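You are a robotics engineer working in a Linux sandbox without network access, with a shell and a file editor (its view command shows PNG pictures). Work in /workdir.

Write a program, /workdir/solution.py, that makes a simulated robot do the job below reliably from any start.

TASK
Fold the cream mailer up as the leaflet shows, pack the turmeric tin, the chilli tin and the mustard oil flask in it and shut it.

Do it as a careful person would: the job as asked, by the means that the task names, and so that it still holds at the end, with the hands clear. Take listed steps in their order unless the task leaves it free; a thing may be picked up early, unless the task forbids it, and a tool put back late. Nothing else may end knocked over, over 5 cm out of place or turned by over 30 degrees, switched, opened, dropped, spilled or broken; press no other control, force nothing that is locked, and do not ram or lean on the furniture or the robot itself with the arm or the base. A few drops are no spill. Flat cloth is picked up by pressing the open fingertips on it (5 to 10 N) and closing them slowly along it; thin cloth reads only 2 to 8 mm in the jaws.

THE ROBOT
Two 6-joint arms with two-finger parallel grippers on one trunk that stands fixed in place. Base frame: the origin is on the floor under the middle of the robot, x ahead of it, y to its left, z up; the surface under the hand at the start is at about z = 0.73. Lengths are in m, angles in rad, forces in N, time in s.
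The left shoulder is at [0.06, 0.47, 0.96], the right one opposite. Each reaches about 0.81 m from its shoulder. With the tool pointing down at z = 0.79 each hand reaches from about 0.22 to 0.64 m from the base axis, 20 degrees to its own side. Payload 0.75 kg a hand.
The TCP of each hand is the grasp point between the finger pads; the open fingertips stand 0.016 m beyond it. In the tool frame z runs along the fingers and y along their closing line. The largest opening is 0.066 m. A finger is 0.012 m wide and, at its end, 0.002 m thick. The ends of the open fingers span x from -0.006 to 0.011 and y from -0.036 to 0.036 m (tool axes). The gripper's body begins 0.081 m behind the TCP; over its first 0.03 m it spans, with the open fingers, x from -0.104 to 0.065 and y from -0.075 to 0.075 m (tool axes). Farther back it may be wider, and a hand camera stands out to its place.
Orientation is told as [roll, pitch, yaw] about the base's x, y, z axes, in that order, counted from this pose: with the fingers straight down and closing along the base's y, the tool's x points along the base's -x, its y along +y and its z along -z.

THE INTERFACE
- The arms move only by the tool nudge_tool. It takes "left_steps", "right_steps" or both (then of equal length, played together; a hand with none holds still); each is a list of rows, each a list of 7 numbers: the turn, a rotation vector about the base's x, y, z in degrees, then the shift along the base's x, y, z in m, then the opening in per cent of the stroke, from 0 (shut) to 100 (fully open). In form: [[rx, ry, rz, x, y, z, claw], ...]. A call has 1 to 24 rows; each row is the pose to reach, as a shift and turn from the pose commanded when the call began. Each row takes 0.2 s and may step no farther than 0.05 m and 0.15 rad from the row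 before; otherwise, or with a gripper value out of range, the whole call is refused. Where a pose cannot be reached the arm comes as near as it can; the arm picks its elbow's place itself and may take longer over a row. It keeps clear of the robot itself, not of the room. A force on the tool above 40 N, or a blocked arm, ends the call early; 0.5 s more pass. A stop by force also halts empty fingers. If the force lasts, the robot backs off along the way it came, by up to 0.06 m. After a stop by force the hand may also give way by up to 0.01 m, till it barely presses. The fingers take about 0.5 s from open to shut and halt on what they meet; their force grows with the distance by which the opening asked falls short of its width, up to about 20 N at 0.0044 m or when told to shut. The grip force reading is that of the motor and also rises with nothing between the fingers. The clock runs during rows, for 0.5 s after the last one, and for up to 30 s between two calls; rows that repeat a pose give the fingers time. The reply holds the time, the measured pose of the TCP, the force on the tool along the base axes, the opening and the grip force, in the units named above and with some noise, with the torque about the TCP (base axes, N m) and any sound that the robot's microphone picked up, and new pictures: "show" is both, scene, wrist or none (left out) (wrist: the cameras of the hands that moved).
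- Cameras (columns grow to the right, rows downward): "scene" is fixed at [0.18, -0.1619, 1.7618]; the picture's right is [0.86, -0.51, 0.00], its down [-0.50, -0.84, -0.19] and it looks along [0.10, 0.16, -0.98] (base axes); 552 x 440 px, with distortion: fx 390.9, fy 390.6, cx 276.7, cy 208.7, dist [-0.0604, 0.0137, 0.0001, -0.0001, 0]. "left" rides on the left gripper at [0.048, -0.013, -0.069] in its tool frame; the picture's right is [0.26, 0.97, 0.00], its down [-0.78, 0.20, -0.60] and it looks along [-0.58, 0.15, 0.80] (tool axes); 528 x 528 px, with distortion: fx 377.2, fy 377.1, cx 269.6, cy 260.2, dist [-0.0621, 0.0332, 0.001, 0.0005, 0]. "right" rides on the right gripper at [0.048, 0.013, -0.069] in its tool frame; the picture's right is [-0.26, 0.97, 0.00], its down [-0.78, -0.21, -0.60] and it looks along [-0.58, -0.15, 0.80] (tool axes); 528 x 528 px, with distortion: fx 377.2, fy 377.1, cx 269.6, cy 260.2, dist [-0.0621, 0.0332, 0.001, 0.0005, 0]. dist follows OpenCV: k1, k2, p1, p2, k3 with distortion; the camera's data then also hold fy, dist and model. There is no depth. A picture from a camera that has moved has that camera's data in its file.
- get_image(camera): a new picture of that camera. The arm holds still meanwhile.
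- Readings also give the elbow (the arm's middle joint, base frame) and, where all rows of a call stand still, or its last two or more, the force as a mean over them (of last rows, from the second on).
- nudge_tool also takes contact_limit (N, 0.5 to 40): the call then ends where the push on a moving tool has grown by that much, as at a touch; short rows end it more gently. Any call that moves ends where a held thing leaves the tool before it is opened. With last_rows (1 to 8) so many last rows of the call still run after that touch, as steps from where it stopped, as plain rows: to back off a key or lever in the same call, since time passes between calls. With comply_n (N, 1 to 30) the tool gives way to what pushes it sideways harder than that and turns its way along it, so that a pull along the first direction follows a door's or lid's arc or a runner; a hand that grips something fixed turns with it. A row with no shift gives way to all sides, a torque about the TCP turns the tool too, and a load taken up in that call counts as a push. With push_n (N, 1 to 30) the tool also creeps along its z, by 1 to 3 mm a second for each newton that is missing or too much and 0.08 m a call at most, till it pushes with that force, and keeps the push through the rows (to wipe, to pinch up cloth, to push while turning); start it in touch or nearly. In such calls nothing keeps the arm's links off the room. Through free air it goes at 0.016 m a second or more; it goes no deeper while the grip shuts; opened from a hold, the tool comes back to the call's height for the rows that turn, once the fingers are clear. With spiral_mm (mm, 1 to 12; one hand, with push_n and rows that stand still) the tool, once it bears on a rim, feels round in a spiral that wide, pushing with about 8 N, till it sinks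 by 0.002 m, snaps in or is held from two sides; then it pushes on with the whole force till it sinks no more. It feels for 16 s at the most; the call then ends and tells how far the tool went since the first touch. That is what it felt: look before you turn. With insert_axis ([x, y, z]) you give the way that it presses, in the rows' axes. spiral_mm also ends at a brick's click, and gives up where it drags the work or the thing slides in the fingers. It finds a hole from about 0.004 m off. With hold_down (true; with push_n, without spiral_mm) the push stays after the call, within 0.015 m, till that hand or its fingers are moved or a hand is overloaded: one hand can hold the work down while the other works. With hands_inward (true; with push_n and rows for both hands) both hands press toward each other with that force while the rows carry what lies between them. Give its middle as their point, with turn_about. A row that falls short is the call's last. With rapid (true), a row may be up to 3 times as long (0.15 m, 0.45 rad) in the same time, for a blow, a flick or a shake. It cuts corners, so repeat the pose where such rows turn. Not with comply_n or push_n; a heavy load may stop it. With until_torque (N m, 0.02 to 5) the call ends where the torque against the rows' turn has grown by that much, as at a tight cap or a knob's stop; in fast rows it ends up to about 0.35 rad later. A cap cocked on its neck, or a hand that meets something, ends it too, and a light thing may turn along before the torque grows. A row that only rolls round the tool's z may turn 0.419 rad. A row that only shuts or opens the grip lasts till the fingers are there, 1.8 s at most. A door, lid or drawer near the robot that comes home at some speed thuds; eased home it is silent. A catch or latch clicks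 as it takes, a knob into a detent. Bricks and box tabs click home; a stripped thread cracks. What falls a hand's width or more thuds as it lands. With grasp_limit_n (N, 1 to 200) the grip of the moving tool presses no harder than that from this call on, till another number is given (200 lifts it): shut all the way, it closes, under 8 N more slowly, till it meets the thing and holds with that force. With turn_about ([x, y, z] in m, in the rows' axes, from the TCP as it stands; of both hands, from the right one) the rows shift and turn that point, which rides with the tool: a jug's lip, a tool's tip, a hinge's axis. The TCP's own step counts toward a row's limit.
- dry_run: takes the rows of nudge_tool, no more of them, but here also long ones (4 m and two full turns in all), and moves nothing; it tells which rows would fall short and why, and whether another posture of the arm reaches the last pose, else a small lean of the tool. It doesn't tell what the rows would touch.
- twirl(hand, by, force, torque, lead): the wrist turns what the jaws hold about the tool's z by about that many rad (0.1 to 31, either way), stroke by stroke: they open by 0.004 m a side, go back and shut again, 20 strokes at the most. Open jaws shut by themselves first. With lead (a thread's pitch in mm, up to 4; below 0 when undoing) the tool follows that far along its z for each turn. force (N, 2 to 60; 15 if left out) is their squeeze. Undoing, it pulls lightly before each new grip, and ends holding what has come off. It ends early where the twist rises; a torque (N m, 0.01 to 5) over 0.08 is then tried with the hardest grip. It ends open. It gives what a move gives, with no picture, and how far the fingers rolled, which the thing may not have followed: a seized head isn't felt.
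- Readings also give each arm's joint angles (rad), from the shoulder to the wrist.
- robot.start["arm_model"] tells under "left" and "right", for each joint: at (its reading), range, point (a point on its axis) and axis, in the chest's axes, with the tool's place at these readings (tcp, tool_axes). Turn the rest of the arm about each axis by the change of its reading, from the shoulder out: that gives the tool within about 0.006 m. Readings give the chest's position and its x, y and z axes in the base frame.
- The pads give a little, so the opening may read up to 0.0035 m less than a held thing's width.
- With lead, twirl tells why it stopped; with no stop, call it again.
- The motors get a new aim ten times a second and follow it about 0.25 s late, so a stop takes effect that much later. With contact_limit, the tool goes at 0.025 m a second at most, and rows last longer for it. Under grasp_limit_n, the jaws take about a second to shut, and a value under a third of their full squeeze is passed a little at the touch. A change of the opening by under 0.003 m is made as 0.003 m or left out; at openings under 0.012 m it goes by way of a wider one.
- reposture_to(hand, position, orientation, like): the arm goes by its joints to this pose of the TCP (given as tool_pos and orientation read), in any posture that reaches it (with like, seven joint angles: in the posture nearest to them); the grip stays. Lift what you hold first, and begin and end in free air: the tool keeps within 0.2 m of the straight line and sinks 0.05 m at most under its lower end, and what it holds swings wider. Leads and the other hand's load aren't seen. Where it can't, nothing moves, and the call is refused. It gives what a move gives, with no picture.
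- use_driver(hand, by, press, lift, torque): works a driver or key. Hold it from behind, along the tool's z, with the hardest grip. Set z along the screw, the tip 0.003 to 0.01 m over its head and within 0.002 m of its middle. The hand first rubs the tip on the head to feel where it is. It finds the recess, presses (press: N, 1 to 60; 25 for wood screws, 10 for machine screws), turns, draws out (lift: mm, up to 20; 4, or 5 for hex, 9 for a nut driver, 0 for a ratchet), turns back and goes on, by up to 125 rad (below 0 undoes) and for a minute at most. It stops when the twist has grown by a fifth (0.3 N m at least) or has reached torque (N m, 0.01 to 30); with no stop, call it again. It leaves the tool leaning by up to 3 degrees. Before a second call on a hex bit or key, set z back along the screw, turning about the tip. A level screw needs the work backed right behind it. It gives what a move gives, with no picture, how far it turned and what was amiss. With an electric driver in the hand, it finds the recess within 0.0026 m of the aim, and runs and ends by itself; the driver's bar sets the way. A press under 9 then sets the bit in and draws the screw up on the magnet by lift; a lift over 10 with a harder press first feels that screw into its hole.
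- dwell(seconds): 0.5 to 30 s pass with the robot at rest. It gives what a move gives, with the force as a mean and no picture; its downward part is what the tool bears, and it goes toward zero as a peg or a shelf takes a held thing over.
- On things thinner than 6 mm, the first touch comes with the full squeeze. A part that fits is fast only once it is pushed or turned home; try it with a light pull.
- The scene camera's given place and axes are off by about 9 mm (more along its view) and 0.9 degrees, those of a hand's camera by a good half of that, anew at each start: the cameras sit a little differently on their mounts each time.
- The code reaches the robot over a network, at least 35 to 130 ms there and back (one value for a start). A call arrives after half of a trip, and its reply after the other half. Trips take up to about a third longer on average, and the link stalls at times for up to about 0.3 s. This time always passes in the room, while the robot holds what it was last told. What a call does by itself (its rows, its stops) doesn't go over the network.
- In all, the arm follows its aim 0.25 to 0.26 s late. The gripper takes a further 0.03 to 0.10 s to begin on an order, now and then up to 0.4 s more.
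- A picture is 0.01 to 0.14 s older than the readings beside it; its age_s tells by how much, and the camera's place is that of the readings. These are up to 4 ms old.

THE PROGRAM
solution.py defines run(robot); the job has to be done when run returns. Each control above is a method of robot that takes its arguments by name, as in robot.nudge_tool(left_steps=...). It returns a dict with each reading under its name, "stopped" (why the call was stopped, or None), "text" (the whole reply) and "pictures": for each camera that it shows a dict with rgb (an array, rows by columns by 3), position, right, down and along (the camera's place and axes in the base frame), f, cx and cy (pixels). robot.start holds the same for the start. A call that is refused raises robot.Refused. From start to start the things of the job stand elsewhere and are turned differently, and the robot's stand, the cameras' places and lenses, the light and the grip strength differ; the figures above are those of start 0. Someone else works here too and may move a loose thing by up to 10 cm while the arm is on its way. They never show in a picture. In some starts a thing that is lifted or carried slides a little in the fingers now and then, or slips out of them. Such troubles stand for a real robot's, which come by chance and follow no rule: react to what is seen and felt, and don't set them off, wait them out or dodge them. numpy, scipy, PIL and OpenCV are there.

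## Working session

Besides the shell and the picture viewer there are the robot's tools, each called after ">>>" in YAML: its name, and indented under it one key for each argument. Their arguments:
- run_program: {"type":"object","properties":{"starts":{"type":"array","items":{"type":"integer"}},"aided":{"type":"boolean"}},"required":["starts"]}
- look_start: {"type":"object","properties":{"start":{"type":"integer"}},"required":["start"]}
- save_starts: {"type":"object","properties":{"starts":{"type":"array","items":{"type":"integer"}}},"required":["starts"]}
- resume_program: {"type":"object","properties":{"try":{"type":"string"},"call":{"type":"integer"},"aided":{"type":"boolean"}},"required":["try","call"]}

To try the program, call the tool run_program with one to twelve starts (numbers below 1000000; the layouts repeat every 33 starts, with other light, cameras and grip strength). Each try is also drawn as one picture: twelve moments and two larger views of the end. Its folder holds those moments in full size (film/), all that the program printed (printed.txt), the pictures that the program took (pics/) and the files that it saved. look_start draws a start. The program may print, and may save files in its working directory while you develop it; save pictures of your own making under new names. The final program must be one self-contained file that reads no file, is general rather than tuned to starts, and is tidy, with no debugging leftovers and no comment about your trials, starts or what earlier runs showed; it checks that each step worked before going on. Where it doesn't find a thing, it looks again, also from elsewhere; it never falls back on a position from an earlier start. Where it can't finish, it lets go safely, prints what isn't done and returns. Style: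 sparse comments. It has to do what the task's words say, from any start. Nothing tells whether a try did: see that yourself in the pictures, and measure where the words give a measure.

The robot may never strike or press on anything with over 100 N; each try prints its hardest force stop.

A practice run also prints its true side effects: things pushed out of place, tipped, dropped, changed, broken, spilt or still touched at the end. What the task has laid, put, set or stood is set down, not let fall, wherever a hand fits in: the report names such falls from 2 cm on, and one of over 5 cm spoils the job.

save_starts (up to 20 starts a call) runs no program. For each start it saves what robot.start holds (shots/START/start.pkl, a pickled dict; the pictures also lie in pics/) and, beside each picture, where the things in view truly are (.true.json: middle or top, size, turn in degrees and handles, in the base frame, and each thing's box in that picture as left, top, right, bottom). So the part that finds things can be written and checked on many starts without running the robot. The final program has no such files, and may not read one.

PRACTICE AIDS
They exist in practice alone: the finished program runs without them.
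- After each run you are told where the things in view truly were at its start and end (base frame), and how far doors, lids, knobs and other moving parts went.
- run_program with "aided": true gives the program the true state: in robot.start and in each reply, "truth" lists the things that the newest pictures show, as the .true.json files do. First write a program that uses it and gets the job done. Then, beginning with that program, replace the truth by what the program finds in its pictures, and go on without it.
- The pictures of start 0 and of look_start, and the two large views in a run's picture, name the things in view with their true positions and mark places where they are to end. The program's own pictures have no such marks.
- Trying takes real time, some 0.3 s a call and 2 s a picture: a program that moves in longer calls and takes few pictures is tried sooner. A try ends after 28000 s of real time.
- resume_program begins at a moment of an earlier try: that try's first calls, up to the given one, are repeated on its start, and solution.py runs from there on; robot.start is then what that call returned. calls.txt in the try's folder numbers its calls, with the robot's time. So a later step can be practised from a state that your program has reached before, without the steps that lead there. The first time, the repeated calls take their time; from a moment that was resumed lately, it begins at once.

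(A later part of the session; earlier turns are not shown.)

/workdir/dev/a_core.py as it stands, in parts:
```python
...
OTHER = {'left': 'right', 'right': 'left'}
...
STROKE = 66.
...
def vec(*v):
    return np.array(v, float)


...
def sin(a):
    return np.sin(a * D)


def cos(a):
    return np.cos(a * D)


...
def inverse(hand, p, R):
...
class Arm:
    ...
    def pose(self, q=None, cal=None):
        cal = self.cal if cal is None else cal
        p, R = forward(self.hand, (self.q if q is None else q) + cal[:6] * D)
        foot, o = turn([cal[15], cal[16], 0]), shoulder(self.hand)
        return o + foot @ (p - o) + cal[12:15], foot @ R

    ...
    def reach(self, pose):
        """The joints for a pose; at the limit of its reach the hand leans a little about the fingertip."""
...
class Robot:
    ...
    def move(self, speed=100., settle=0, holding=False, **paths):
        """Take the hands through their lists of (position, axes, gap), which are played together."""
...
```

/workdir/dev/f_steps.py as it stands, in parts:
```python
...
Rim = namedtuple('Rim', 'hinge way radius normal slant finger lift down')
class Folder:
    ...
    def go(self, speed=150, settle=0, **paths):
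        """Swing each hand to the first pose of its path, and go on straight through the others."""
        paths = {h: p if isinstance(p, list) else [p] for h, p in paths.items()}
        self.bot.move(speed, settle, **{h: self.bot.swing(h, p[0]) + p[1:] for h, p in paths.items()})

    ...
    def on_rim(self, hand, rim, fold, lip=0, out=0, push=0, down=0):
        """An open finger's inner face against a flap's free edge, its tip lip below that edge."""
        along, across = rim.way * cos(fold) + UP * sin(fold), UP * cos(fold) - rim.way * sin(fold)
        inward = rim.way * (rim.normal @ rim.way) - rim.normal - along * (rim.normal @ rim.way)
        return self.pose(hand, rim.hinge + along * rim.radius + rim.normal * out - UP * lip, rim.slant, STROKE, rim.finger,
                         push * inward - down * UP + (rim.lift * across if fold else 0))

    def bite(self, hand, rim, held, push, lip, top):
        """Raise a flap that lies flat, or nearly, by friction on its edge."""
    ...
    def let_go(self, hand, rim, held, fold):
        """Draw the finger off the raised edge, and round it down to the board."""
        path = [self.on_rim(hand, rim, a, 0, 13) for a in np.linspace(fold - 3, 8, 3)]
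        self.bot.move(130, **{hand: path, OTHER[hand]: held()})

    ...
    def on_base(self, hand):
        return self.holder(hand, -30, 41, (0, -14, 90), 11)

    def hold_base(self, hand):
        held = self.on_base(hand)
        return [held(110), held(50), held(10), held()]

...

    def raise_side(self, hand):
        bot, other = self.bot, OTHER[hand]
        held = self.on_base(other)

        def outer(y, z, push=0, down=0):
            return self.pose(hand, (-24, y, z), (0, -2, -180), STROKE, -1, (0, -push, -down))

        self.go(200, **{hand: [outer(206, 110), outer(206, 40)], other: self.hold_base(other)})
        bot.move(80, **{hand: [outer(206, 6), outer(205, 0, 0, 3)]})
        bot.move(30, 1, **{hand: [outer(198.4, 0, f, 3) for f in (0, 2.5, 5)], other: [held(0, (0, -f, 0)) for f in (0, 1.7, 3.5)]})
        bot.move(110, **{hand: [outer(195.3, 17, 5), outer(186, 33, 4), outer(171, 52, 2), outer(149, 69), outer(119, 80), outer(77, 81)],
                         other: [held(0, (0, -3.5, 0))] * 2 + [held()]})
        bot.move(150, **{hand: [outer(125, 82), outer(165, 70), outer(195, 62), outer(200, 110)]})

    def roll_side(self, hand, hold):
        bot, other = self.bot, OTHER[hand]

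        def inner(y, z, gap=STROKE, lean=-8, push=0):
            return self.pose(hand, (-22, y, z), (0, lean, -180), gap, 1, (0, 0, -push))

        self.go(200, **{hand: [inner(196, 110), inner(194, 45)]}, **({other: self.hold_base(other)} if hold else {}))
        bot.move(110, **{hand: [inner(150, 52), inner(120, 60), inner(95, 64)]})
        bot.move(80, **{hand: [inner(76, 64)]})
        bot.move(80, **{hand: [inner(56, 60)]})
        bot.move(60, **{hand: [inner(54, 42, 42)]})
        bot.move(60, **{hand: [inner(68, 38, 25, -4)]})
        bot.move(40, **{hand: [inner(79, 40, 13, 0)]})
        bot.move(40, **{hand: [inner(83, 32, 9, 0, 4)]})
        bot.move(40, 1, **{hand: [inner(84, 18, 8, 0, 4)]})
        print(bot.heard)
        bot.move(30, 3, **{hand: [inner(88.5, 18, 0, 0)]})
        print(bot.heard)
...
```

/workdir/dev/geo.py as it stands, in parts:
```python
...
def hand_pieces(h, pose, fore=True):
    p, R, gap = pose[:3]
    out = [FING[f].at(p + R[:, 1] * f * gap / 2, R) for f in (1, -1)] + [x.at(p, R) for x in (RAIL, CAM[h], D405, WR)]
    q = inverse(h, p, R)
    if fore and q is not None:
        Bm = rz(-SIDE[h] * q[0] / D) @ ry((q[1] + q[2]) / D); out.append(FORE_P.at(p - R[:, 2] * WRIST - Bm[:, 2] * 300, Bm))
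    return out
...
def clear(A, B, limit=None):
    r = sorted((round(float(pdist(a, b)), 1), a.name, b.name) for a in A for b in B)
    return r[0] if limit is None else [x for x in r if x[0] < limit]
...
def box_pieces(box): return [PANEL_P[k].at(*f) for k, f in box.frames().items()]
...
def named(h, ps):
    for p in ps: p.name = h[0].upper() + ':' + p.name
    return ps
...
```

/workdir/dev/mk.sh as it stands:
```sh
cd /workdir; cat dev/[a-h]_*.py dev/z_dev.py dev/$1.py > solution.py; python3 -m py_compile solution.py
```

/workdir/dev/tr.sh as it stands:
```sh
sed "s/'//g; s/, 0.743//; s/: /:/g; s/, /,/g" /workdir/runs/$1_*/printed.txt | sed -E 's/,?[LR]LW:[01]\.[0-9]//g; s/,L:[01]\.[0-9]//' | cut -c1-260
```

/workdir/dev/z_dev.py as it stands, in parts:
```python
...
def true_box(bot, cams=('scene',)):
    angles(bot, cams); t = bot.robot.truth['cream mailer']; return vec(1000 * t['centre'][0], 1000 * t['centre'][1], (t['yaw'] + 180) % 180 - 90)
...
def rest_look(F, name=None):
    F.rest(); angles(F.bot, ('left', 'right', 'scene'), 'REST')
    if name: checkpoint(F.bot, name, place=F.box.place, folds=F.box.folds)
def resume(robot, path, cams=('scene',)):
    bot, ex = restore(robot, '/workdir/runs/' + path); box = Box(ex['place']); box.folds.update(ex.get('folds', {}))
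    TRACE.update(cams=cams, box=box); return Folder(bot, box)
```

>>> resume_program:
  try: "032_start0"
  call: 82
  aided: true

```text
start 0: the program ran to its end; ended at 280 s after 113 calls; force stops 0; side effects: none; picture: runs/043_start0/film.png
truly, at the start (base frame, m): cream mailer middle [0.348, -0.02, 0.743], turned -90.0 degrees; turmeric tin middle [0.337, 0.279, 0.755], turned 24.0 degrees; cream mailer inside top [0.352, -0.02, 0.744], turned -90.0 degrees; chilli tin middle [0.468, 0.283, 0.755], turned 62.0 degrees; mustard oil flask middle [0.382, -0.343, 0.752], turned 34.0 degrees; cream mailer left inner wall middle [0.348, 0.153, 0.743], turned to -0.0 degrees (shut 90.0, open 0.0); cream mailer left wall top middle [0.348, 0.125, 0.743], turned to -0.0 degrees (shut 90.0, open 0.0); cream mailer left outer wall middle [0.348, 0.097, 0.743], turned to 0.0 degrees (shut 90.0, open 0.0); cream mailer right outer wall middle [0.348, -0.137, 0.743], turned to 0.0 degrees (shut 90.0, open 0.0); cream mailer left front ear middle [0.273, 0.09, 0.743], turned to -0.0 degrees (shut 90.0, open 0.0); cream mailer right wall top middle [0.348, -0.165, 0.743], turned to -0.0 degrees (shut 90.0, open 0.0); cream mailer right front ear middle [0.273, -0.13, 0.743], turned to -0.0 degrees (shut 90.0, open 0.0); cream mailer right inner wall middle [0.348, -0.193, 0.743], turned to -0.0 degrees (shut 90.0, open 0.0); cream mailer right back ear middle [0.423, -0.13, 0.743], turned to 0.0 degrees (shut 90.0, open 0.0); cream mailer left back ear middle [0.423, 0.09, 0.743], turned to 0.0 degrees (shut 90.0, open 0.0); cream mailer front wall middle [0.271, -0.02, 0.743], turned to 0.0 degrees (shut 90.0, open 0.0)
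truly, at the end (base frame, m): cream mailer middle [0.334, -0.023, 0.743], turned -90.0 degrees; turmeric tin middle [0.337, 0.279, 0.755], turned 24.0 degrees; cream mailer inside top [0.338, -0.023, 0.744], turned -90.0 degrees; chilli tin middle [0.468, 0.283, 0.755], turned 62.0 degrees; mustard oil flask middle [0.382, -0.343, 0.752], turned 34.0 degrees; cream mailer left lid wing middle [0.398, 0.078, 0.846], turned to 1.3 degrees (shut 90.0, open 0.0); cream mailer right lid wing middle [0.396, -0.126, 0.846], turned to 1.2 degrees (shut 90.0, open 0.0); cream mailer right inner wall middle [0.333, -0.137, 0.797], turned to 74.4 degrees (shut 90.0, open 0.0); cream mailer right wall top middle [0.333, -0.155, 0.779], turned to 25.3 degrees (shut 90.0, open 0.0); cream mailer left front ear middle [0.303, 0.065, 0.77], turned to 91.1 degrees (shut 90.0, open 0.0); cream mailer right front ear middle [0.301, -0.112, 0.77], turned to 87.7 degrees (shut 90.0, open 0.0); cream mailer right outer wall middle [0.333, -0.134, 0.76], turned to 40.0 degrees (shut 90.0, open 0.0); cream mailer left back ear middle [0.366, 0.063, 0.77], turned to 94.7 degrees (shut 90.0, open 0.0); cream mailer right back ear middle [0.365, -0.113, 0.77], turned to 87.6 degrees (shut 90.0, open 0.0); cream mailer tuck flap middle [0.406, -0.024, 0.916], turned to 0.0 degrees (shut 90.0, open 0.0); cream mailer left inner wall middle [0.335, 0.148, 0.75], turned to 17.4 degrees (shut 90.0, open 0.0)
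truly, parts that move: cream mailer left inner wall turns from 90 (shut) to 0 (open) degrees: -0 at the start, -0 to 17.4 on the way, 17.4 at the end; cream mailer left wall top turns from 90 (shut) to 0 (open) degrees: -0 at the start, -1.4 to -0 on the way, -1.4 at the end; cream mailer left outer wall turns from 90 (shut) to 0 (open) degrees: 0 at the start, 0 to 0.8 on the way, 0.4 at the end; cream mailer right outer wall turns from 90 (shut) to 0 (open) degrees: 0 at the start, 0 to 90.9 on the way, 40 at the end; cream mailer left front ear turns from 90 (shut) to 0 (open) degrees: -0 at the start, -9.4 to 163.5 on the way, 91.1 at the end; cream mailer right wall top turns from 90 (shut) to 0 (open) degrees: -0 at the start, -0 to 52.7 on the way, 25.3 at the end; cream mailer right front ear turns from 90 (shut) to 0 (open) degrees: -0 at the start, -9.4 to 160.2 on the way, 87.7 at the end; cream mailer right inner wall turns from 90 (shut) to 0 (open) degrees: -0 at the start, -0 to 135.9 on the way, 74.4 at the end
.6, 'RFE': 87.7, 'RIW': 75.6, 'ROW': 39.8, 'RWT': 26.2}
roll_side t261 L [-23,56,42] g42 F[-2,4,0] R [-31,43,3] g0 F[-1,-3,19]  [174] box [0.334, -0.022, 0.743] -90.0 0 {'BW': 83.1, 'FW': 83.7, 'LBE': 94.7, 'LFE': 82.8, 'LWT': -1.4, 'RBE': 87.6, 'RFE': 87.7, 'RIW': 75.6, 'ROW': 39.8, 'RWT': 26.2}
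roll_side t262 L [-22,69,39] g24 F[-3,5,0] R [-31,43,3] g0 F[-2,-4,19]  [176] box [0.334, -0.022, 0.743] -90.0 0 {'BW': 83.1, 'FW': 83.4, 'LBE': 94.7, 'LFE': 91.4, 'LWT': -1.4, 'RBE': 87.6, 'RFE': 87.7, 'RIW': 75.6, 'ROW': 39.8, 'RWT': 26.2}
roll_side t263 L [-22,79,41] g13 F[-2,4,1] R [-31,43,3] g0 F[-1,-2,19]  [178] box [0.334, -0.022, 0.743] -90.0 0 {'BW': 83.1, 'FW': 83.3, 'LBE': 94.7, 'LFE': 91.5, 'LWT': -1.4, 'RBE': 87.6, 'RFE': 87.7, 'RIW': 75.6, 'ROW': 39.8, 'RWT': 26.2}
roll_side t264 L [-24,84,30] g8 F[1,-1,2] R [-31,43,3] g0 F[-1,-1,19]  [180] box [0.334, -0.022, 0.743] -90.0 0 {'FW': 83.3, 'LBE': 94.7, 'LFE': 91.5, 'LIW': 17.4, 'LWT': -1.4, 'RBE': 87.6, 'RFE': 87.7, 'RIW': 75.6, 'ROW': 39.8, 'RWT': 26.2}
roll_side t265 L [-24,85,15] g8 F[0,-1,1] R [-31,43,3] g0 F[0,-1,18]  [182] box [0.334, -0.022, 0.743] -90.0 0 {'FW': 83.3, 'LBE': 94.7, 'LFE': 91.4, 'LIW': 17.4, 'LWT': -1.4, 'RBE': 87.6, 'RFE': 87.7, 'RIW': 75.6, 'ROW': 39.8, 'RWT': 26.2}

roll_side t266 L [-24,90,14] g1 F[1,-2,4] R [-31,43,3] g0 F[0,-2,18]  [184] box [0.334, -0.022, 0.743] -90.0 0 {'FW': 84.0, 'LBE': 94.7, 'LFE': 91.2, 'LIW': 17.4, 'LWT': -1.4, 'RBE': 87.6, 'RFE': 87.7, 'RIW': 75.6, 'ROW': 39.8, 'RWT': 26.2}

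roll_side t268 L [-22,78,14] g25 F[3,-4,0] R [-31,43,3] g0 F[-1,-2,19]  [186] box [0.334, -0.022, 0.743] -90.0 0 {'FW': 84.0, 'LBE': 94.7, 'LFE': 91.2, 'LIW': 17.4, 'LWT': -1.4, 'RBE': 87.6, 'RFE': 87.7, 'RIW': 75.6, 'ROW': 39.8, 'RWT': 26.2}
roll_side t269 L [-22,57,14] g66 F[3,-4,-2] R [-31,43,3] g0 F[1,-1,18]  [188] box [0.335, -0.022, 0.743] -90.0 0 {'FW': 84.0, 'LBE': 94.7, 'LFE': 91.1, 'LIW': 17.4, 'LWT': -1.4, 'RBE': 87.6, 'RFE': 87.7, 'RIW': 75.6, 'ROW': 39.8, 'RWT': 26.2}
roll_side t270 L [-21,58,107] g66 F[-1,0,-3] R [-32,41,111] g0 F[0,1,-1]  [190] box [0.334, -0.023, 0.743] -90.0 0 {'FW': 84.0, 'LBE': 94.7, 'LFE': 91.1, 'LLW': 1.3, 'RBE': 87.6, 'RFE': 87.7, 'RIW': 74.4, 'RLW': 1.2, 'RWT': 25.3}
rest t280 L [-20,135,169] g66 F[4,-3,0] R [-20,136,170] g66 F[2,1,-2] [192]
REST [195] box [0.334, -0.023, 0.743] -90.0 0 {'LBE': 94.7, 'LFE': 91.1, 'LIW': 17.4, 'LLW': 1.3, 'RBE': 87.6, 'RFE': 87.7, 'RIW': 74.4, 'RLW': 1.2, 'ROW': 40.0, 'RWT': 25.3}
checkpoint f at call 195
```

```bash
cd /workdir; sh dev/tr.sh 043 | sed -E 's/ (L|R) \[[-0-9,]*\] g0 F\[[-0-9,]*\]//; s/box \[[-0-9.,]*\] //' | head -32
```

```text
 [83] -90.0 0 {LBE:-1.0,LFE:-9.4,RBE:-1.0,RFE:-9.4}
 [94] -90.0 0 {BW:83.6,FW:85.5,LBE:-1.0,LFE:-9.4}
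REST [110] -91.0 0 {LBE:95.0,LFE:91.4,RBE:93.7,RFE:89.7}
checkpoint d at call 110
 [111] -91.0 0 {LBE:95.0,LFE:91.4,RBE:93.7,RFE:89.7}
raise_side t198 R [-22,205,42] g66 F[1,0,1]  [114] -91.0 0 {BW:83.8,FW:84.6,LBE:95.0,LFE:91.3,RBE:93.7,RFE:89.7}
raise_side t199 R [-24,206,0] g66 F[0,-1,7]  [116] -91.0 0 {BW:83.8,FW:84.6,LBE:95.0,LFE:91.3,RBE:93.7,RFE:89.7}
raise_side t201 R [-23,197,0] g66 F[-2,-8,6]  [118] -91.0 0 {BW:83.8,FW:84.6,LBE:94.9,LFE:91.3,RBE:93.7,RFE:89.7}
raise_side t204 R [-23,77,83] g66 F[-2,-4,0]  [120] -91.0 0 {BW:83.8,FW:84.5,LBE:94.9,LFE:91.3,RBE:93.7,RFE:89.7,RIW:65.9,ROW:62.6,RWT:13.7}
raise_side t206 R [-24,201,108] g66 F[0,0,-3]  [122] -91.0 0 {BW:83.7,FW:84.5,LBE:94.9,LFE:91.3,RFE:89.7,RIW:34.9,RWT:2.7}
roll_side t207 R [-22,193,44] g66 F[0,1,1]  [124] -91.0 0 {BW:83.7,FW:84.5,LBE:94.9,LFE:91.3,RIW:34.9,ROW:27.2,RWT:2.7}
roll_side t209 R [-20,96,64] g66 F[-2,-4,2]  [126] -91.0 0 {BW:83.7,FW:84.5,LBE:94.9,LFE:91.3,RBE:93.7,RFE:89.6,RIW:70.9,ROW:67.8,RWT:12.2}
roll_side t210 R [-20,75,65] g66 F[-3,-2,2]  [128] -91.0 0 {BW:83.7,FW:84.5,LBE:94.9,LFE:91.3,RBE:93.7,RFE:89.6,RIW:63.4,ROW:87.9,RWT:10.2}
roll_side t211 R [-20,57,61] g66 F[-2,-4,1]  [130] -91.0 0 {BW:83.7,FW:84.4,LBE:94.9,LFE:91.3,RBE:95.2,RFE:95.7,RIW:71.8,ROW:90.9,RWT:12.7}
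roll_side t212 R [-21,54,44] g42 F[-2,-3,2]  [132] -91.0 0 {BW:83.7,FW:84.4,LBE:94.9,LFE:91.3,RBE:93.9,RFE:90.8,RIW:98.7,ROW:90.5,RWT:12.7}
  NOTE 133 nudge_tool [stopped in row 2 (right hand):the held thing left the tool; the commanded pose is now the measured one]
roll_side t215 R [-21,67,39] g25 F[-2,-2,2]  [135] -91.0 0 {BW:83.5,FW:83.9,LBE:94.9,LFE:91.3,RBE:93.9,RFE:90.2,RIW:121.3,ROW:90.5,RWT:9.8}
  NOTE 136 nudge_tool [stopped in row 2 (right hand):the held thing left the tool; the commanded pose is now the measured one]
roll_side t218 R [-22,79,39] g12 F[1,-2,3]  [138] -91.0 0 {BW:83.6,FW:83.9,LBE:94.9,LFE:91.3,RBE:90.0,RFE:90.1,RIW:135.9,ROW:90.5,RWT:19.3}
roll_side t219 R [-21,82,34] g9 F[1,0,10]  [140] -91.0 0 {BW:83.6,FW:83.9,LBE:94.9,LFE:91.3,RBE:89.9,RFE:89.9,RIW:130.0,ROW:90.5,RWT:40.8}
roll_side t220 R [-23,84,16] g9 F[1,4,3]  [142] -91.0 0 {BW:83.7,FW:84.0,LBE:94.9,LFE:91.3,RBE:90.0,RFE:90.0,RIW:127.9,ROW:90.6,RWT:50.1}

roll_side t222 R [-23,86,15] g5 F[1,4,0]  [144] -91.0 0 {BW:83.7,FW:84.0,LBE:94.9,LFE:91.3,RBE:89.9,RFE:90.0,RIW:126.7,ROW:90.5,RWT:52.7}

roll_side t224 R [-23,76,16] g25 F[-1,-1,-1]  [146] -91.0 0 {BW:83.7,FW:84.0,LBE:94.9,LFE:91.3,RBE:89.5,RFE:89.5,RIW:123.3,ROW:89.8,RWT:42.3}
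roll_side t225 R [-23,57,15] g66 F[1,4,-3]  [148] -91.0 0 {BW:83.7,FW:84.0,LBE:94.9,LFE:91.3,RBE:88.9,RFE:89.0,RIW:107.0,ROW:87.0,RWT:33.5}
roll_side t227 R [-22,57,107] g66 F[1,0,-1]  [150] -90.0 0 {FW:83.7,LBE:94.8,LFE:82.8,RBE:87.6,RFE:87.7,RIW:75.8,ROW:51.2,RWT:25.8}
rest t236 L [-20,137,167] g66 F[4,-3,-1] R [-20,136,167] g66 F[4,2,-1] [152]
REST [157] -90.0 0 {LBE:94.8,LFE:82.8,RBE:87.6,RFE:87.7,RIW:75.8,ROW:51.2,RWT:25.8}
checkpoint e at call 157
 [158] -90.0 0 {LBE:94.8,LFE:82.8,RBE:87.6,RFE:87.7,RIW:75.8,ROW:51.2,RWT:25.8}
roll_side t256 L [-22,192,48] g66 F[2,-1,2]  [166] -90.0 0 {BW:83.1,FW:83.7,LIW:17.4,LWT:-1.4,RBE:87.6,RFE:87.7,RIW:75.6,ROW:39.8,RWT:26.2}
```

```bash
cd /workdir; python3 - <<'E'
s=open('dev/f_steps.py').read()
a=s.index("    def raise_side(self, hand):")
s=s[:a]+'''    def raise_side(self, hand):
        bot, other = self.bot, OTHER[hand]
        rim = Rim(vec(-24, 91, 0), vec(0, 1, 0), 107.4, vec(0, 1, 0), (0, -2, -180), -1, 1, 3)
        held = self.on_base(other)
        self.go(200, **{hand: [self.on_rim(hand, rim, 0, -110, 7), self.on_rim(hand, rim, 0, -40, 7)], other: self.hold_base(other)})
        self.bite(hand, rim, held, 5, 6, 28)
        self.let_go(hand, rim, held, 28)
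        self.bite(hand, rim, held, 2, 10, 92)
        bot.move(130, **{hand: [self.on_rim(hand, rim, a, 9, out) for a, out in ((70, 0), (50, 4), (35, 12))]})

    def roll_side(self, hand, hold):
        bot, other = self.bot, OTHER[hand]

        def inner(y, z, gap=STROKE, lean=-8, push=0):
            return self.pose(hand, (-22, y, z), (0, lean, -180), gap, 1, (0, 0, -push))

        self.go(200, **{hand: [inner(196, 110), inner(194, 45)]}, **({other: self.hold_base(other)} if hold else {}))
        bot.move(110, **{hand: [inner(150, 52), inner(120, 60), inner(95, 64)]})
        bot.move(80, **{hand: [inner(76, 64)]})
        bot.move(80, **{hand: [inner(60, 58)]})
        bot.move(60, **{hand: [inner(58, 42, 42)]})
        bot.move(60, **{hand: [inner(68, 34, 25, -4)]})
        bot.move(40, **{hand: [inner(78, 27, 14, 0)]})
        bot.move(40, 1, **{hand: [inner(83, 16, 9, 0, 4)]})
        print(bot.heard)
        bot.move(30, 3, **{hand: [inner(88.5, 14, 0, 0)]})
        print(bot.heard)
        bot.move(60, 2, **{hand: [inner(76, 18, 25, 0)]})
        bot.move(60, 2, **{hand: [inner(56, 18, 66, 0)]})
        bot.move(150, **{hand: [inner(56, 110, 66, 0)], other: self.on_base(other)(110)})
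'''
open('dev/f_steps.py','w').write(s)
E
cat > dev/e9.py <<'E'
def run(robot):
    F = resume(robot, '043_start0/ck_d.pkl', ['scene'])
    F.box.place = true_box(F.bot)
    F.raise_side('right'); F.roll_side('right', False); rest_look(F, 'e')
E
sh dev/mk.sh e9
cat > /tmp/s1.py <<'E'
for f in ('lib','geo'): exec(open(f'/workdir/dev/{f}.py').read())
from scipy.optimize import differential_evolution
rng=np.random.default_rng(int(sys.argv[1]))
cases=[('left',-20),('right',-120),('right',-20),('left',-120)]
boxes={y:mk((335,y,0),FW=85,BW=83,LFE=90,RFE=90,LBE=90,RBE=90,LOW=90,LWT=90,LIW=90,ROW=90,RWT=90,RIW=90) for y in(-20,-120)}
BP={y:[p for p in box_pieces(b) if any(k in p.name for k in('lid','wing','tuck')) or p.name in('front','back')]+[PLATE] for y,b in boxes.items()}
def score(x,verbose=False):
    xn,ln,xf,sx,sy,sp=x; worst=99
    for h,y in cases:
        b=boxes[y]; o=OTHER[h]
        A=b.pose(h,(xn,89,16),(ln,0,-180),9); B=b.pose(o,(xf,-88,55),(sx,sy,sp),0)
        for hh,p in((h,A),(o,B)):
            q=inverse(hh,*p[:2])
            if q is None or not reach(hh,p): return -50
            worst=min(worst,(q[4]-.25)*150)
        if (h,y)!=cases[0] and not verbose: continue
        HA=named(h,hand_pieces(h,A)); HB=named(o,hand_pieces(o,B))
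        r=[clear(HA,HB),clear(HA,BP[y]),clear(HB,BP[y])]
        if verbose: print(h,y,r,inverse(h,*A[:2]).round(2),inverse(o,*B[:2]).round(2))
        worst=min(worst,r[0][0]-2,r[1][0]+2,r[2][0]+2)
    return worst
lo=vec(-32,0,-35,-10,-60,-180); hi=vec(25,45,35,40,0,180)
res=[]
for k in range(900):
    x=lo+(hi-lo)*rng.random(6); res.append((score(x),x))
res.sort(key=lambda e:-e[0])
for s,x in res[:4]:
    for it in range(160):
        y=np.clip(x+(hi-lo)*rng.normal(size=6)*.05*vec(1,1,1,1,1,.5),lo,hi); t=score(y)
        if t>s: s,x=t,y
    print(round(s,1),x.round(0)); score(x,True)
E
(timeout 500 python3 /tmp/s1.py 1 > /tmp/s1.txt 2>&1 &)
```

```text
(no output)
```

>>> resume_program:
  try: "043_start0"
  call: 110
  aided: true

```text
start 0: the program crashed; ended at 223 s after 42 calls; force stops 1, the hardest at 40 N; side effects: kit box is still touched; kit box right side is still touched; picture: runs/044_start0/film.png
truly, at the start (base frame, m): cream mailer middle [0.348, -0.02, 0.743], turned -90.0 degrees; turmeric tin middle [0.337, 0.279, 0.755], turned 24.0 degrees; cream mailer inside top [0.352, -0.02, 0.744], turned -90.0 degrees; chilli tin middle [0.468, 0.283, 0.755], turned 62.0 degrees; mustard oil flask middle [0.382, -0.343, 0.752], turned 34.0 degrees; cream mailer left inner wall middle [0.348, 0.153, 0.743], turned to -0.0 degrees (shut 90.0, open 0.0); cream mailer left wall top middle [0.348, 0.125, 0.743], turned to -0.0 degrees (shut 90.0, open 0.0); cream mailer left outer wall middle [0.348, 0.097, 0.743], turned to 0.0 degrees (shut 90.0, open 0.0); cream mailer right outer wall middle [0.348, -0.137, 0.743], turned to 0.0 degrees (shut 90.0, open 0.0); cream mailer left front ear middle [0.273, 0.09, 0.743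], turned to -0.0 degrees (shut 90.0, open 0.0); cream mailer right wall top middle [0.348, -0.165, 0.743], turned to -0.0 degrees (shut 90.0, open 0.0); cream mailer right front ear middle [0.273, -0.13, 0.743], turned to -0.0 degrees (shut 90.0, open 0.0); cream mailer right inner wall middle [0.348, -0.193, 0.743], turned to -0.0 degrees (shut 90.0, open 0.0); cream mailer right back ear middle [0.423, -0.13, 0.743], turned to 0.0 degrees (shut 90.0, open 0.0); cream mailer left back ear middle [0.423, 0.09, 0.743], turned to 0.0 degrees (shut 90.0, open 0.0); cream mailer front wall middle [0.271, -0.02, 0.743], turned to 0.0 degrees (shut 90.0, open 0.0)
truly, at the end (base frame, m): cream mailer middle [0.336, -0.016, 0.743], turned -90.0 degrees; turmeric tin middle [0.337, 0.279, 0.755], turned 24.0 degrees; cream mailer inside top [0.34, -0.016, 0.744], turned -90.0 degrees; chilli tin middle [0.468, 0.283, 0.755], turned 62.0 degrees; mustard oil flask middle [0.382, -0.343, 0.752], turned 34.0 degrees; cream mailer right outer wall middle [0.336, -0.086, 0.759], turned to 141.0 degrees (shut 90.0, open 0.0); cream mailer left front ear middle [0.285, 0.073, 0.776], turned to 91.2 degrees (shut 90.0, open 0.0); cream mailer right front ear middle [0.274, -0.083, 0.766], turned to 158.7 degrees (shut 90.0, open 0.0); cream mailer front wall middle [0.268, -0.015, 0.761], turned to 46.1 degrees (shut 90.0, open 0.0); cream mailer right wall top middle [0.336, -0.064, 0.777], turned to 8.4 degrees (shut 90.0, open 0.0); cream mailer left outer wall middle [0.337, 0.101, 0.743], turned to 0.1 degrees (shut 90.0, open 0.0); cream mailer right inner wall middle [0.336, -0.039, 0.789], turned to 4.7 degrees (shut 90.0, open 0.0); cream mailer left back ear middle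 [0.39, 0.071, 0.776], turned to 94.8 degrees (shut 90.0, open 0.0); cream mailer right back ear middle [0.399, -0.084, 0.766], turned to 157.6 degrees (shut 90.0, open 0.0); cream mailer left wall top middle [0.337, 0.13, 0.743], turned to -0.1 degrees (shut 90.0, open 0.0); cream mailer back wall middle [0.406, -0.016, 0.761], turned to 44.5 degrees (shut 90.0, open 0.0)
truly, parts that move: cream mailer left inner wall turns from 90 (shut) to 0 (open) degrees: -0 at the start, -0 to 0.2 on the way, 0.1 at the end; cream mailer left wall top turns from 90 (shut) to 0 (open) degrees: -0 at the start, -0.1 to -0 on the way, -0.1 at the end; cream mailer left outer wall turns from 90 (shut) to 0 (open) degrees: 0 at the start, 0 to 0.1 on the way, 0.1 at the end; cream mailer right outer wall turns from 90 (shut) to 0 (open) degrees: 0 at the start, 0 to 141 on the way, 141 at the end; cream mailer left front ear turns from 90 (shut) to 0 (open) degrees: -0 at the start, -9.4 to 163.5 on the way, 91.2 at the end; cream mailer right wall top turns from 90 (shut) to 0 (open) degrees: -0 at the start, -0 to 25.7 on the way, 8.4 at the end; cream mailer right front ear turns from 90 (shut) to 0 (open) degrees: -0 at the start, -9.4 to 165.2 on the way, 158.7 at the end; cream mailer right inner wall turns from 90 (shut) to 0 (open) degrees: -0 at the start, -0 to 16.4 on the way, 4.7 at the end
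W': 126.9, 'RWT': 9.0}
roll_side t218 L [-32,43,3] g0 F[-1,1,20] R [-20,77,30] g13 F[-2,-4,2]  [144] box [0.335, -0.019, 0.743] -91.0 0 {'BW': 58.8, 'FW': 61.2, 'LBE': 94.9, 'LFE': 91.3, 'RBE': 142.0, 'RFE': 145.4, 'RIW': 5.1, 'ROW': 119.7, 'RWT': 8.8}
roll_side t219 L [-32,43,3] g0 F[-1,0,18] R [-22,84,16] g9 F[0,-2,6]  [146] box [0.335, -0.019, 0.743] -91.0 0 {'BW': 58.8, 'FW': 61.6, 'LBE': 94.9, 'LFE': 91.3, 'RBE': 149.3, 'RFE': 153.7, 'RIW': 4.9, 'ROW': 123.7, 'RWT': 8.7}

roll_side t221 L [-32,43,3] g0 F[0,1,18] R [-22,90,13] g0 F[1,2,2]  [148] box [0.335, -0.019, 0.743] -91.0 0 {'BW': 60.3, 'FW': 65.4, 'LBE': 94.9, 'LFE': 91.3, 'RBE': 128.9, 'RFE': 134.2, 'RIW': 4.8, 'ROW': 111.2, 'RWT': 8.5}

roll_side t222 L [-32,43,3] g0 F[-1,3,20] R [-21,85,13] g24 F[1,-2,-2]  [150] box [0.335, -0.019, 0.743] -91.0 0 {'BW': 58.2, 'FW': 59.6, 'LBE': 94.9, 'LFE': 91.3, 'RBE': 153.1, 'RFE': 155.0, 'RIW': 4.7, 'ROW': 126.3, 'RWT': 8.5}
  NOTE 151 nudge_tool ['stops so far: 1, the hardest at 40 N', 'stopped in row 2 (left hand): the force on the tool passed its limit at 40 N (the readings are from after the stop); the commanded pose is now the measured one']
roll_side t223 L [-31,44,5] g0 F[1,-1,1] R [-16,70,18] g65 F[0,-3,5]  [152] box [0.336, -0.016, 0.743] -90.0 0 {'BW': 44.5, 'FW': 46.1, 'LBE': 94.8, 'LFE': 91.2, 'RBE': 157.6, 'RFE': 158.7, 'RIW': 4.7, 'ROW': 141.0, 'RWT': 8.4}
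Traceback (most recent call last):
  File "solution.py", line 888, in run
    F.raise_side('right'); F.roll_side('right', False); rest_look(F, 'e')
                           ~~~~~~~~~~~^^^^^^^^^^^^^^^^
  File "solution.py", line 809, in roll_side
    bot.move(60, 2, **{hand: [inner(56, 18, 66, 0)]})
    ~~~~~~~~^^^^^^^^^^^^^^^^^^^^^^^^^^^^^^^^^^^^^^^^^
  File "solution.py", line 875, in _m
    try: _move(self, *a, **k)
         ~~~~~^^^^^^^^^^^^^^^
  File "solution.py", line 431, in move
    self.play(orders + orders[-1:] * settle, holding)
    ~~~~~~~~~^^^^^^^^^^^^^^^^^^^^^^^^^^^^^^^^^^^^^^^^
  File "solution.py", line 466, in play
    raise Trouble(f'a move ended early: {why}')
<run_path>.Trouble: a move ended early: stopped in row 2 (left hand): the force on the tool passed its limit at 40 N (the readings are from after the stop); the commanded pose is now the measured one
```

```bash
cd /workdir; sh dev/tr.sh 044 | sed -E 's/ (L|R) \[[-0-9,]*\] g0 F\[[-0-9,]*\]//; s/box \[[-0-9.,]*\] //; s/,L[BF]E:[0-9.]*//g' | head -22; cat /tmp/s1.txt | cut -c1-260
```

```text
 [111] -91.0 0 {LBE:95.0,RBE:93.7,RFE:89.7}
raise_side t198 R [-22,205,42] g66 F[1,1,1]  [114] -91.0 0 {BW:83.8,FW:84.6,RBE:93.7,RFE:89.7}
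bite t199 R [-23,204,0] g66 F[0,0,11]  [116] -91.0 0 {BW:83.8,FW:84.6,RBE:93.7,RFE:89.7}
bite t201 R [-23,198,0] g66 F[-4,-11,7]  [118] -91.0 0 {BW:83.8,FW:84.6,RBE:93.7,RFE:89.7}
bite t202 R [-23,183,45] g66 F[0,-2,-2]  [120] -91.0 0 {BW:83.8,FW:84.5,RBE:93.7,RFE:89.7,RIW:16.4,ROW:7.5,RWT:21.1}
let_go t203 R [-22,210,16] g66 F[0,1,1]  [122] -91.0 0 {BW:83.7,FW:84.5,RBE:93.7,RFE:89.7,RIW:1.3,RWT:4.3}
bite t204 R [-24,206,1] g66 F[-2,-4,5]  [124] -91.0 0 {BW:83.7,FW:84.5,RBE:93.7,RFE:89.7,RIW:1.3,RWT:4.3}
bite t206 R [-23,198,1] g66 F[-2,-4,5]  [126] -91.0 0 {BW:83.7,FW:84.5,RBE:93.7,RFE:89.6,RIW:1.3,RWT:4.3}
bite t208 R [-24,88,101] g66 F[-2,-5,0]  [128] -91.0 0 {BW:83.7,FW:84.5,RFE:89.6,RIW:10.0,ROW:80.7,RWT:14.7}
raise_side t210 R [-24,189,54] g66 F[2,3,-2]  [130] -91.0 0 {BW:83.7,FW:84.5,RBE:93.7,RFE:89.6,RIW:3.4,ROW:36.7,RWT:6.9}
roll_side t211 R [-22,191,46] g66 F[0,1,1]  [132] -91.0 0 {BW:83.7,FW:84.5,RIW:3.4,ROW:36.7,RWT:6.9}
roll_side t213 R [-20,95,63] g66 F[-3,-4,1]  [134] -91.0 0 {BW:83.7,FW:84.5,RBE:93.7,RFE:89.6,RIW:6.8,ROW:86.5,RWT:12.1}
roll_side t214 R [-21,78,63] g65 F[-2,-5,0]  [136] -91.0 0 {BW:75.5,FW:76.9,RBE:127.4,RFE:130.6,RIW:8.7,ROW:100.3,RWT:16.0}
roll_side t215 R [-21,63,58] g65 F[-2,-5,0]  [138] -91.0 0 {BW:71.3,FW:72.8,RBE:146.1,RFE:149.1,RIW:8.7,ROW:114.0,RWT:16.6}
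roll_side t216 R [-21,57,47] g42 F[-3,-4,7]  [140] -91.0 0 {BW:68.7,FW:69.6,RBE:164.4,RFE:165.2,RIW:7.9,ROW:125.0,RWT:25.7}
roll_side t217 R [-20,62,42] g25 F[-3,-2,7]  [142] -91.0 0 {BW:60.2,FW:61.2,RBE:157.4,RFE:158.9,RIW:5.2,ROW:126.9,RWT:9.0}
roll_side t218 R [-20,77,30] g13 F[-2,-4,2]  [144] -91.0 0 {BW:58.8,FW:61.2,RBE:142.0,RFE:145.4,RIW:5.1,ROW:119.7,RWT:8.8}
roll_side t219 R [-22,84,16] g9 F[0,-2,6]  [146] -91.0 0 {BW:58.8,FW:61.6,RBE:149.3,RFE:153.7,RIW:4.9,ROW:123.7,RWT:8.7}

roll_side t221 R [-22,90,13] g0 F[1,2,2]  [148] -91.0 0 {BW:60.3,FW:65.4,RBE:128.9,RFE:134.2,RIW:4.8,ROW:111.2,RWT:8.5}

roll_side t222 R [-21,85,13] g24 F[1,-2,-2]  [150] -91.0 0 {BW:58.2,FW:59.6,RBE:153.1,RFE:155.0,RIW:4.7,ROW:126.3,RWT:8.5}
-0.6 [ 11.  40.  27.  13. -53.  37.]
left -20 [(1.4, 'L:f+1', 'R:f-1'), (1.1, 'L:f+1', 'front'), (-1.9, 'R:d405', 'lid')] [ 1.22  0.69  1.77 -1.08  0.75 -1.07] [ 0.95  0.74  1.65  2.07  0.35 -0.36]
right -120 [(1.4, 'R:f-1', 'L:f+1'), (1.1, 'R:f-1', 'front'), (-1.3, 'L:d405', 'lid')] [ 1.06  0.47  2.3  -1.58  0.59 -0.61] [1.09 1.11 0.87 0.72 0.29 1.13]
right -20 [(1.4, 'R:f-1', 'L:f+1'), (1.1, 'R:f-1', 'front'), (-1.3, 'L:d405', 'lid')] [ 1.19  0.62  1.93 -1.2   0.69 -0.95] [ 1.    0.82  1.48  1.88  0.28 -0.12]
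left -120 [(1.4, 'L:f+1', 'R:f-1'), (1.1, 'L:f+1', 'front'), (-1.9, 'R:d405', 'lid')] [ 1.29  0.93  1.25 -0.86  0.94 -1.34] [ 0.79  0.59  2.    2.19  0.53 -0.63]
0.7 [ 25.  14. -25.  39. -53. 124.]
left -20 [(3.8, 'L:d405', 'R:rail'), (-0.6, 'L:cam', 'left wing'), (-1.3, 'R:f-1', 'front')] [ 1.02  0.69  1.56 -0.29  0.79 -1.92] [ 1.23  0.75  1.86 -2.69  0.65 -0.29]
right -120 [(3.8, 'R:d405', 'L:rail'), (-0.6, 'R:cam', 'right wing'), (-1.3, 'L:f+1', 'front')] [ 0.82  0.43  2.07 -0.37  0.5  -2.01] [ 1.32  1.06  1.13 -2.01  0.38 -0.99]
right -20 [(3.8, 'R:d405', 'L:rail'), (-0.6, 'R:cam', 'right wing'), (-1.3, 'L:f+1', 'front')] [ 0.97  0.6   1.73 -0.31  0.7  -1.94] [ 1.26  0.82  1.68 -2.57  0.56 -0.41]
left -120 [(3.8, 'L:d405', 'R:rail'), (-0.6, 'L:cam', 'left wing'), (-1.3, 'R:f-1', 'front')] [ 1.12  0.97  1.   -0.24  1.08 -1.92] [ 1.12  0.62  2.23 -2.92  0.87 -0.11]
-6.8 [-31.  31. -18.   0. -41. 150.]
left -20 [(-0.2, 'L:f+1', 'R:f-1'), (-8.8, 'L:d405', 'plate'), (14.2, 'R:cam', 'lid')] [ 1.26  0.63  1.8  -0.85  0.72 -1.22] [1.   0.7  1.57 1.03 0.42 2.75]
right -120 [(-0.2, 'R:f-1', 'L:f+1'), (-8.8, 'R:d405', 'plate'), (13.0, 'L:cam', 'lid')] [ 1.11  0.39  2.33 -1.29  0.51 -0.84] [ 1.13  1.16  0.64  0.43  0.71 -2.78]
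right -20 [(-0.2, 'R:f-1', 'L:f+1'), (-8.8, 'R:d405', 'plate'), (13.0, 'L:cam', 'lid')] [ 1.23  0.55  1.97 -0.95  0.65 -1.13] [1.04 0.79 1.38 0.85 0.45 2.98]
left -120 [(-0.2, 'L:f+1', 'R:f-1'), (-8.8, 'L:d405', 'plate'), (14.2, 'R:cam', 'lid')] [ 1.32  0.87  1.29 -0.67  0.95 -1.43] [0.86 0.52 1.95 1.4  0.45 2.23]
-6.9 [ -32.   42.   22.    7.  -47. -104.]
left -20 [(16.8, 'L:rail', 'R:rail'), (-8.9, 'L:d405', 'plate'), (-6.7, 'R:rail', 'tuck')] [ 1.34  0.68  1.83 -1.13  0.81 -0.92] [ 0.96  0.73  1.56  1.37  0.34 -2.08]
right -120 [(16.8, 'R:rail', 'L:rail'), (-9.0, 'R:d405', 'plate'), (-6.7, 'L:rail', 'tuck')] [ 1.22  0.47  2.37 -1.57  0.69 -0.46] [ 1.09  1.17  0.66  0.46  0.55 -1.02]
right -20 [(16.8, 'R:rail', 'L:rail'), (-8.9, 'R:d405', 'plate'), (-6.7, 'L:rail', 'tuck')] [ 1.31  0.61  2.   -1.23  0.76 -0.8 ] [ 1.    0.82  1.38  1.11  0.34 -1.77]
left -120 [(16.8, 'L:rail', 'R:rail'), (-8.9, 'L:d405', 'plate'), (-6.7, 'R:rail', 'tuck')] [ 1.38  0.91  1.32 -0.92  0.99 -1.2 ] [ 0.81  0.56  1.93  1.74  0.44 -2.59]
```

```bash
cd /workdir; python3 - <<'E'
s=open('dev/f_steps.py').read()
a=s.index("        self.bite(hand, rim, held, 2, 10, 92)")
s=s[:a]+'''        self.bite(hand, rim, held, 2, 10, 74)

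        def outer(y, z, gap):
            return self.pose(hand, (-24, y, z), rim.slant, gap, -1)

        def on_crease(fold):
            return outer(92.5 + 52 * cos(fold), 52 * sin(fold) - 1, 4)

        bot.move(90, **{hand: [outer(121, 72, 22), outer(119, 47, 17)]})
        bot.move(40, 1, **{hand: on_crease(65)})
        bot.move(70, **{hand: [on_crease(a) for a in (45, 25, 8)]})
        bot.move(110, **{hand: [on_crease(25), on_crease(42), outer(152, 60, 30), outer(160, 110, 40)]})

    def roll_side(self, hand, hold):
        bot, other = self.bot, OTHER[hand]

        def inner(y, z, gap=STROKE, lean=-8, push=0):
            return self.pose(hand, (-22, y, z), (0, lean, -180), gap, 1, (0, 0, -push))

        self.go(200, **{hand: [inner(186, 115), inner(184, 55)]}, **({other: self.hold_base(other)} if hold else {}))
        bot.move(110, **{hand: [inner(145, 60), inner(110, 72), inner(90, 78)]})
        bot.move(80, **{hand: [inner(72, 76), inner(58, 66)]})
        bot.move(80, **{hand: [inner(51, 54, 56)]})
        bot.move(60, **{hand: [inner(52, 40, 43)]})
        bot.move(60, **{hand: [inner(59, 28, 34, -4)]})
        bot.move(40, **{hand: [inner(70, 20, 23, 0)]})
        bot.move(40, 1, **{hand: [inner(80, 16, 12.5, 0)]})
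        print(bot.heard)
        bot.move(30, 3, **{hand: [inner(88.5, 14, 0, 0)]})
        print(bot.heard)
        bot.move(60, 2, **{hand: [inner(76, 18, 25, 0)]})
        bot.move(60, 2, **{hand: [inner(66, 18, 50, 0)]})
        bot.move(150, **{hand: [inner(66, 110, 50, 0)], other: self.on_base(other)(110)})
'''
open('dev/f_steps.py','w').write(s)
E
sh dev/mk.sh e9
```

```text
(no output)
```

>>> resume_program:
  try: "043_start0"
  call: 110
  aided: true

```text
start 0: the program ran to its end; ended at 240 s after 55 calls; force stops 0; side effects: none; picture: runs/045_start0/film.png
truly, at the start (base frame, m): cream mailer middle [0.348, -0.02, 0.743], turned -90.0 degrees; turmeric tin middle [0.337, 0.279, 0.755], turned 24.0 degrees; cream mailer inside top [0.352, -0.02, 0.744], turned -90.0 degrees; chilli tin middle [0.468, 0.283, 0.755], turned 62.0 degrees; mustard oil flask middle [0.382, -0.343, 0.752], turned 34.0 degrees; cream mailer left inner wall middle [0.348, 0.153, 0.743], turned to -0.0 degrees (shut 90.0, open 0.0); cream mailer left wall top middle [0.348, 0.125, 0.743], turned to -0.0 degrees (shut 90.0, open 0.0); cream mailer left outer wall middle [0.348, 0.097, 0.743], turned to 0.0 degrees (shut 90.0, open 0.0); cream mailer right outer wall middle [0.348, -0.137, 0.743], turned to 0.0 degrees (shut 90.0, open 0.0); cream mailer left front ear middle [0.273, 0.09, 0.743], turned to -0.0 degrees (shut 90.0, open 0.0); cream mailer right wall top middle [0.348, -0.165, 0.743], turned to -0.0 degrees (shut 90.0, open 0.0); cream mailer right front ear middle [0.273, -0.13, 0.743], turned to -0.0 degrees (shut 90.0, open 0.0); cream mailer right inner wall middle [0.348, -0.193, 0.743], turned to -0.0 degrees (shut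 90.0, open 0.0); cream mailer right back ear middle [0.423, -0.13, 0.743], turned to 0.0 degrees (shut 90.0, open 0.0); cream mailer left back ear middle [0.423, 0.09, 0.743], turned to 0.0 degrees (shut 90.0, open 0.0); cream mailer front wall middle [0.271, -0.02, 0.743], turned to 0.0 degrees (shut 90.0, open 0.0)
truly, at the end (base frame, m): cream mailer middle [0.333, -0.026, 0.743], turned -90.0 degrees; turmeric tin middle [0.337, 0.279, 0.755], turned 24.0 degrees; cream mailer inside top [0.337, -0.026, 0.744], turned -90.0 degrees; chilli tin middle [0.468, 0.283, 0.755], turned 62.0 degrees; mustard oil flask middle [0.382, -0.343, 0.752], turned 34.0 degrees; cream mailer right lid wing middle [0.393, -0.128, 0.846], turned to 1.3 degrees (shut 90.0, open 0.0); cream mailer left lid wing middle [0.394, 0.076, 0.846], turned to 1.3 degrees (shut 90.0, open 0.0); cream mailer right inner wall middle [0.332, -0.129, 0.804], turned to 39.3 degrees (shut 90.0, open 0.0); cream mailer right wall top middle [0.332, -0.149, 0.786], turned to 51.0 degrees (shut 90.0, open 0.0); cream mailer right front ear middle [0.301, -0.114, 0.769], turned to 88.8 degrees (shut 90.0, open 0.0); cream mailer right outer wall middle [0.332, -0.133, 0.763], turned to 50.7 degrees (shut 90.0, open 0.0); cream mailer tuck flap middle [0.402, -0.026, 0.917], turned to 0.0 degrees (shut 90.0, open 0.0); cream mailer left front ear middle [0.302, 0.063, 0.769], turned to 89.5 degrees (shut 90.0, open 0.0); cream mailer right back ear middle [0.364, -0.115, 0.769], turned to 88.0 degrees (shut 90.0, open 0.0); cream mailer left back ear middle [0.365, 0.061, 0.769], turned to 94.8 degrees (shut 90.0, open 0.0); cream mailer left wall top middle [0.334, 0.12, 0.743], turned to -0.1 degrees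 (shut 90.0, open 0.0)
truly, parts that move: cream mailer left inner wall turns from 90 (shut) to 0 (open) degrees: -0 at the start, -0 to 0.1 on the way, 0.1 at the end; cream mailer left wall top turns from 90 (shut) to 0 (open) degrees: -0 at the start, -0.1 to -0 on the way, -0.1 at the end; cream mailer left outer wall turns from 90 (shut) to 0 (open) degrees: 0 at the start, 0 to 0.1 on the way, 0.1 at the end; cream mailer right outer wall turns from 90 (shut) to 0 (open) degrees: 0 at the start, 0 to 90.8 on the way, 50.7 at the end; cream mailer left front ear turns from 90 (shut) to 0 (open) degrees: -0 at the start, -0 to 91.4 on the way, 89.5 at the end; cream mailer right wall top turns from 90 (shut) to 0 (open) degrees: -0 at the start, -0 to 94.1 on the way, 51 at the end; cream mailer right front ear turns from 90 (shut) to 0 (open) degrees: -0 at the start, -0 to 94.7 on the way, 88.8 at the end; cream mailer right inner wall turns from 90 (shut) to 0 (open) degrees: -0 at the start, -0 to 77.1 on the way, 39.3 at the end
x [0.335, -0.02, 0.743] -91.0 0 {'BW': 83.7, 'FW': 84.5, 'LBE': 94.9, 'LFE': 91.3, 'RBE': 93.7, 'RFE': 89.6, 'RIW': 8.8, 'RLW': 1.3, 'ROW': 89.9, 'RWT': 61.7}
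roll_side t221 L [-32,42,4] g0 F[-1,1,18] R [-21,52,56] g55 F[-2,-4,2]  [144] box [0.335, -0.02, 0.743] -91.0 0 {'BW': 83.7, 'FW': 84.5, 'LBE': 94.9, 'LFE': 91.3, 'RBE': 93.7, 'RFE': 93.9, 'RIW': 11.6, 'RLW': 1.3, 'ROW': 90.8, 'RWT': 75.8}
roll_side t222 L [-32,42,4] g0 F[0,1,18] R [-21,52,43] g43 F[-1,-4,3]  [146] box [0.335, -0.02, 0.743] -91.0 0 {'BW': 84.3, 'FW': 84.4, 'LBE': 94.9, 'LFE': 91.3, 'RBE': 99.3, 'RFE': 92.5, 'RIW': 22.1, 'RLW': 1.3, 'ROW': 90.7, 'RWT': 85.3}
roll_side t223 L [-32,42,3] g0 F[0,1,18] R [-21,58,31] g34 F[-3,-4,3]  [148] box [0.335, -0.02, 0.743] -91.0 0 {'BW': 84.6, 'FW': 84.4, 'LBE': 94.9, 'LFE': 91.3, 'RBE': 95.1, 'RFE': 94.7, 'RIW': 37.7, 'ROW': 90.8, 'RWT': 92.6}
roll_side t224 L [-32,42,3] g0 F[0,0,19] R [-20,69,23] g22 F[-2,-5,3]  [150] box [0.335, -0.02, 0.743] -91.0 0 {'BW': 84.8, 'FW': 84.8, 'LBE': 94.9, 'LFE': 91.3, 'RBE': 94.0, 'RFE': 94.0, 'RIW': 58.8, 'ROW': 90.7, 'RWT': 94.1}
roll_side t225 L [-32,42,3] g0 F[1,1,18] R [-20,76,23] g15 F[-1,-1,13]  [152] box [0.335, -0.019, 0.743] -91.0 0 {'BW': 84.6, 'FW': 84.8, 'LBE': 94.9, 'LFE': 91.3, 'RBE': 93.2, 'RFE': 92.4, 'RIW': 70.8, 'ROW': 90.6, 'RWT': 92.7}

roll_side t227 L [-32,42,3] g0 F[0,0,18] R [-20,77,22] g13 F[-2,0,15]  [154] box [0.335, -0.019, 0.743] -91.0 0 {'BW': 84.4, 'FW': 84.8, 'LBE': 94.9, 'LFE': 91.3, 'RBE': 92.5, 'RFE': 89.8, 'RIW': 77.1, 'ROW': 90.3, 'RWT': 88.6}

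roll_side t228 L [-32,42,3] g0 F[-2,2,19] R [-21,74,22] g26 F[0,2,-3]  [156] box [0.335, -0.019, 0.743] -91.0 0 {'BW': 84.4, 'FW': 84.8, 'LBE': 94.9, 'LFE': 91.3, 'RBE': 89.3, 'RFE': 89.3, 'RIW': 73.3, 'ROW': 88.8, 'RWT': 87.9}
roll_side t229 L [-32,42,3] g0 F[0,1,18] R [-20,65,21] g50 F[2,5,-2]  [158] box [0.335, -0.019, 0.743] -91.0 0 {'BW': 84.4, 'FW': 84.8, 'LBE': 94.9, 'LFE': 91.3, 'RBE': 89.2, 'RFE': 89.2, 'RIW': 65.7, 'ROW': 88.2, 'RWT': 83.3}
roll_side t231 L [-30,40,112] g0 F[-1,0,-3] R [-20,67,109] g50 F[0,0,-2]  [160] box [0.333, -0.026, 0.743] -90.0 0 {'FW': 84.7, 'LFE': 89.5, 'LLW': 1.3, 'RBE': 88.0, 'RFE': 88.8, 'RIW': 39.3, 'RLW': 1.3, 'ROW': 50.7, 'RWT': 51.0}
rest t240 L [-20,138,169] g66 F[3,-2,-1] R [-19,135,168] g65 F[3,3,-2] [162]
REST [165] box [0.333, -0.026, 0.743] -90.0 0 {'LBE': 94.8, 'LFE': 89.5, 'LLW': 1.3, 'RBE': 88.0, 'RFE': 88.8, 'RIW': 39.3, 'RLW': 1.3, 'ROW': 50.7, 'RWT': 51.0}
checkpoint e at call 165
```

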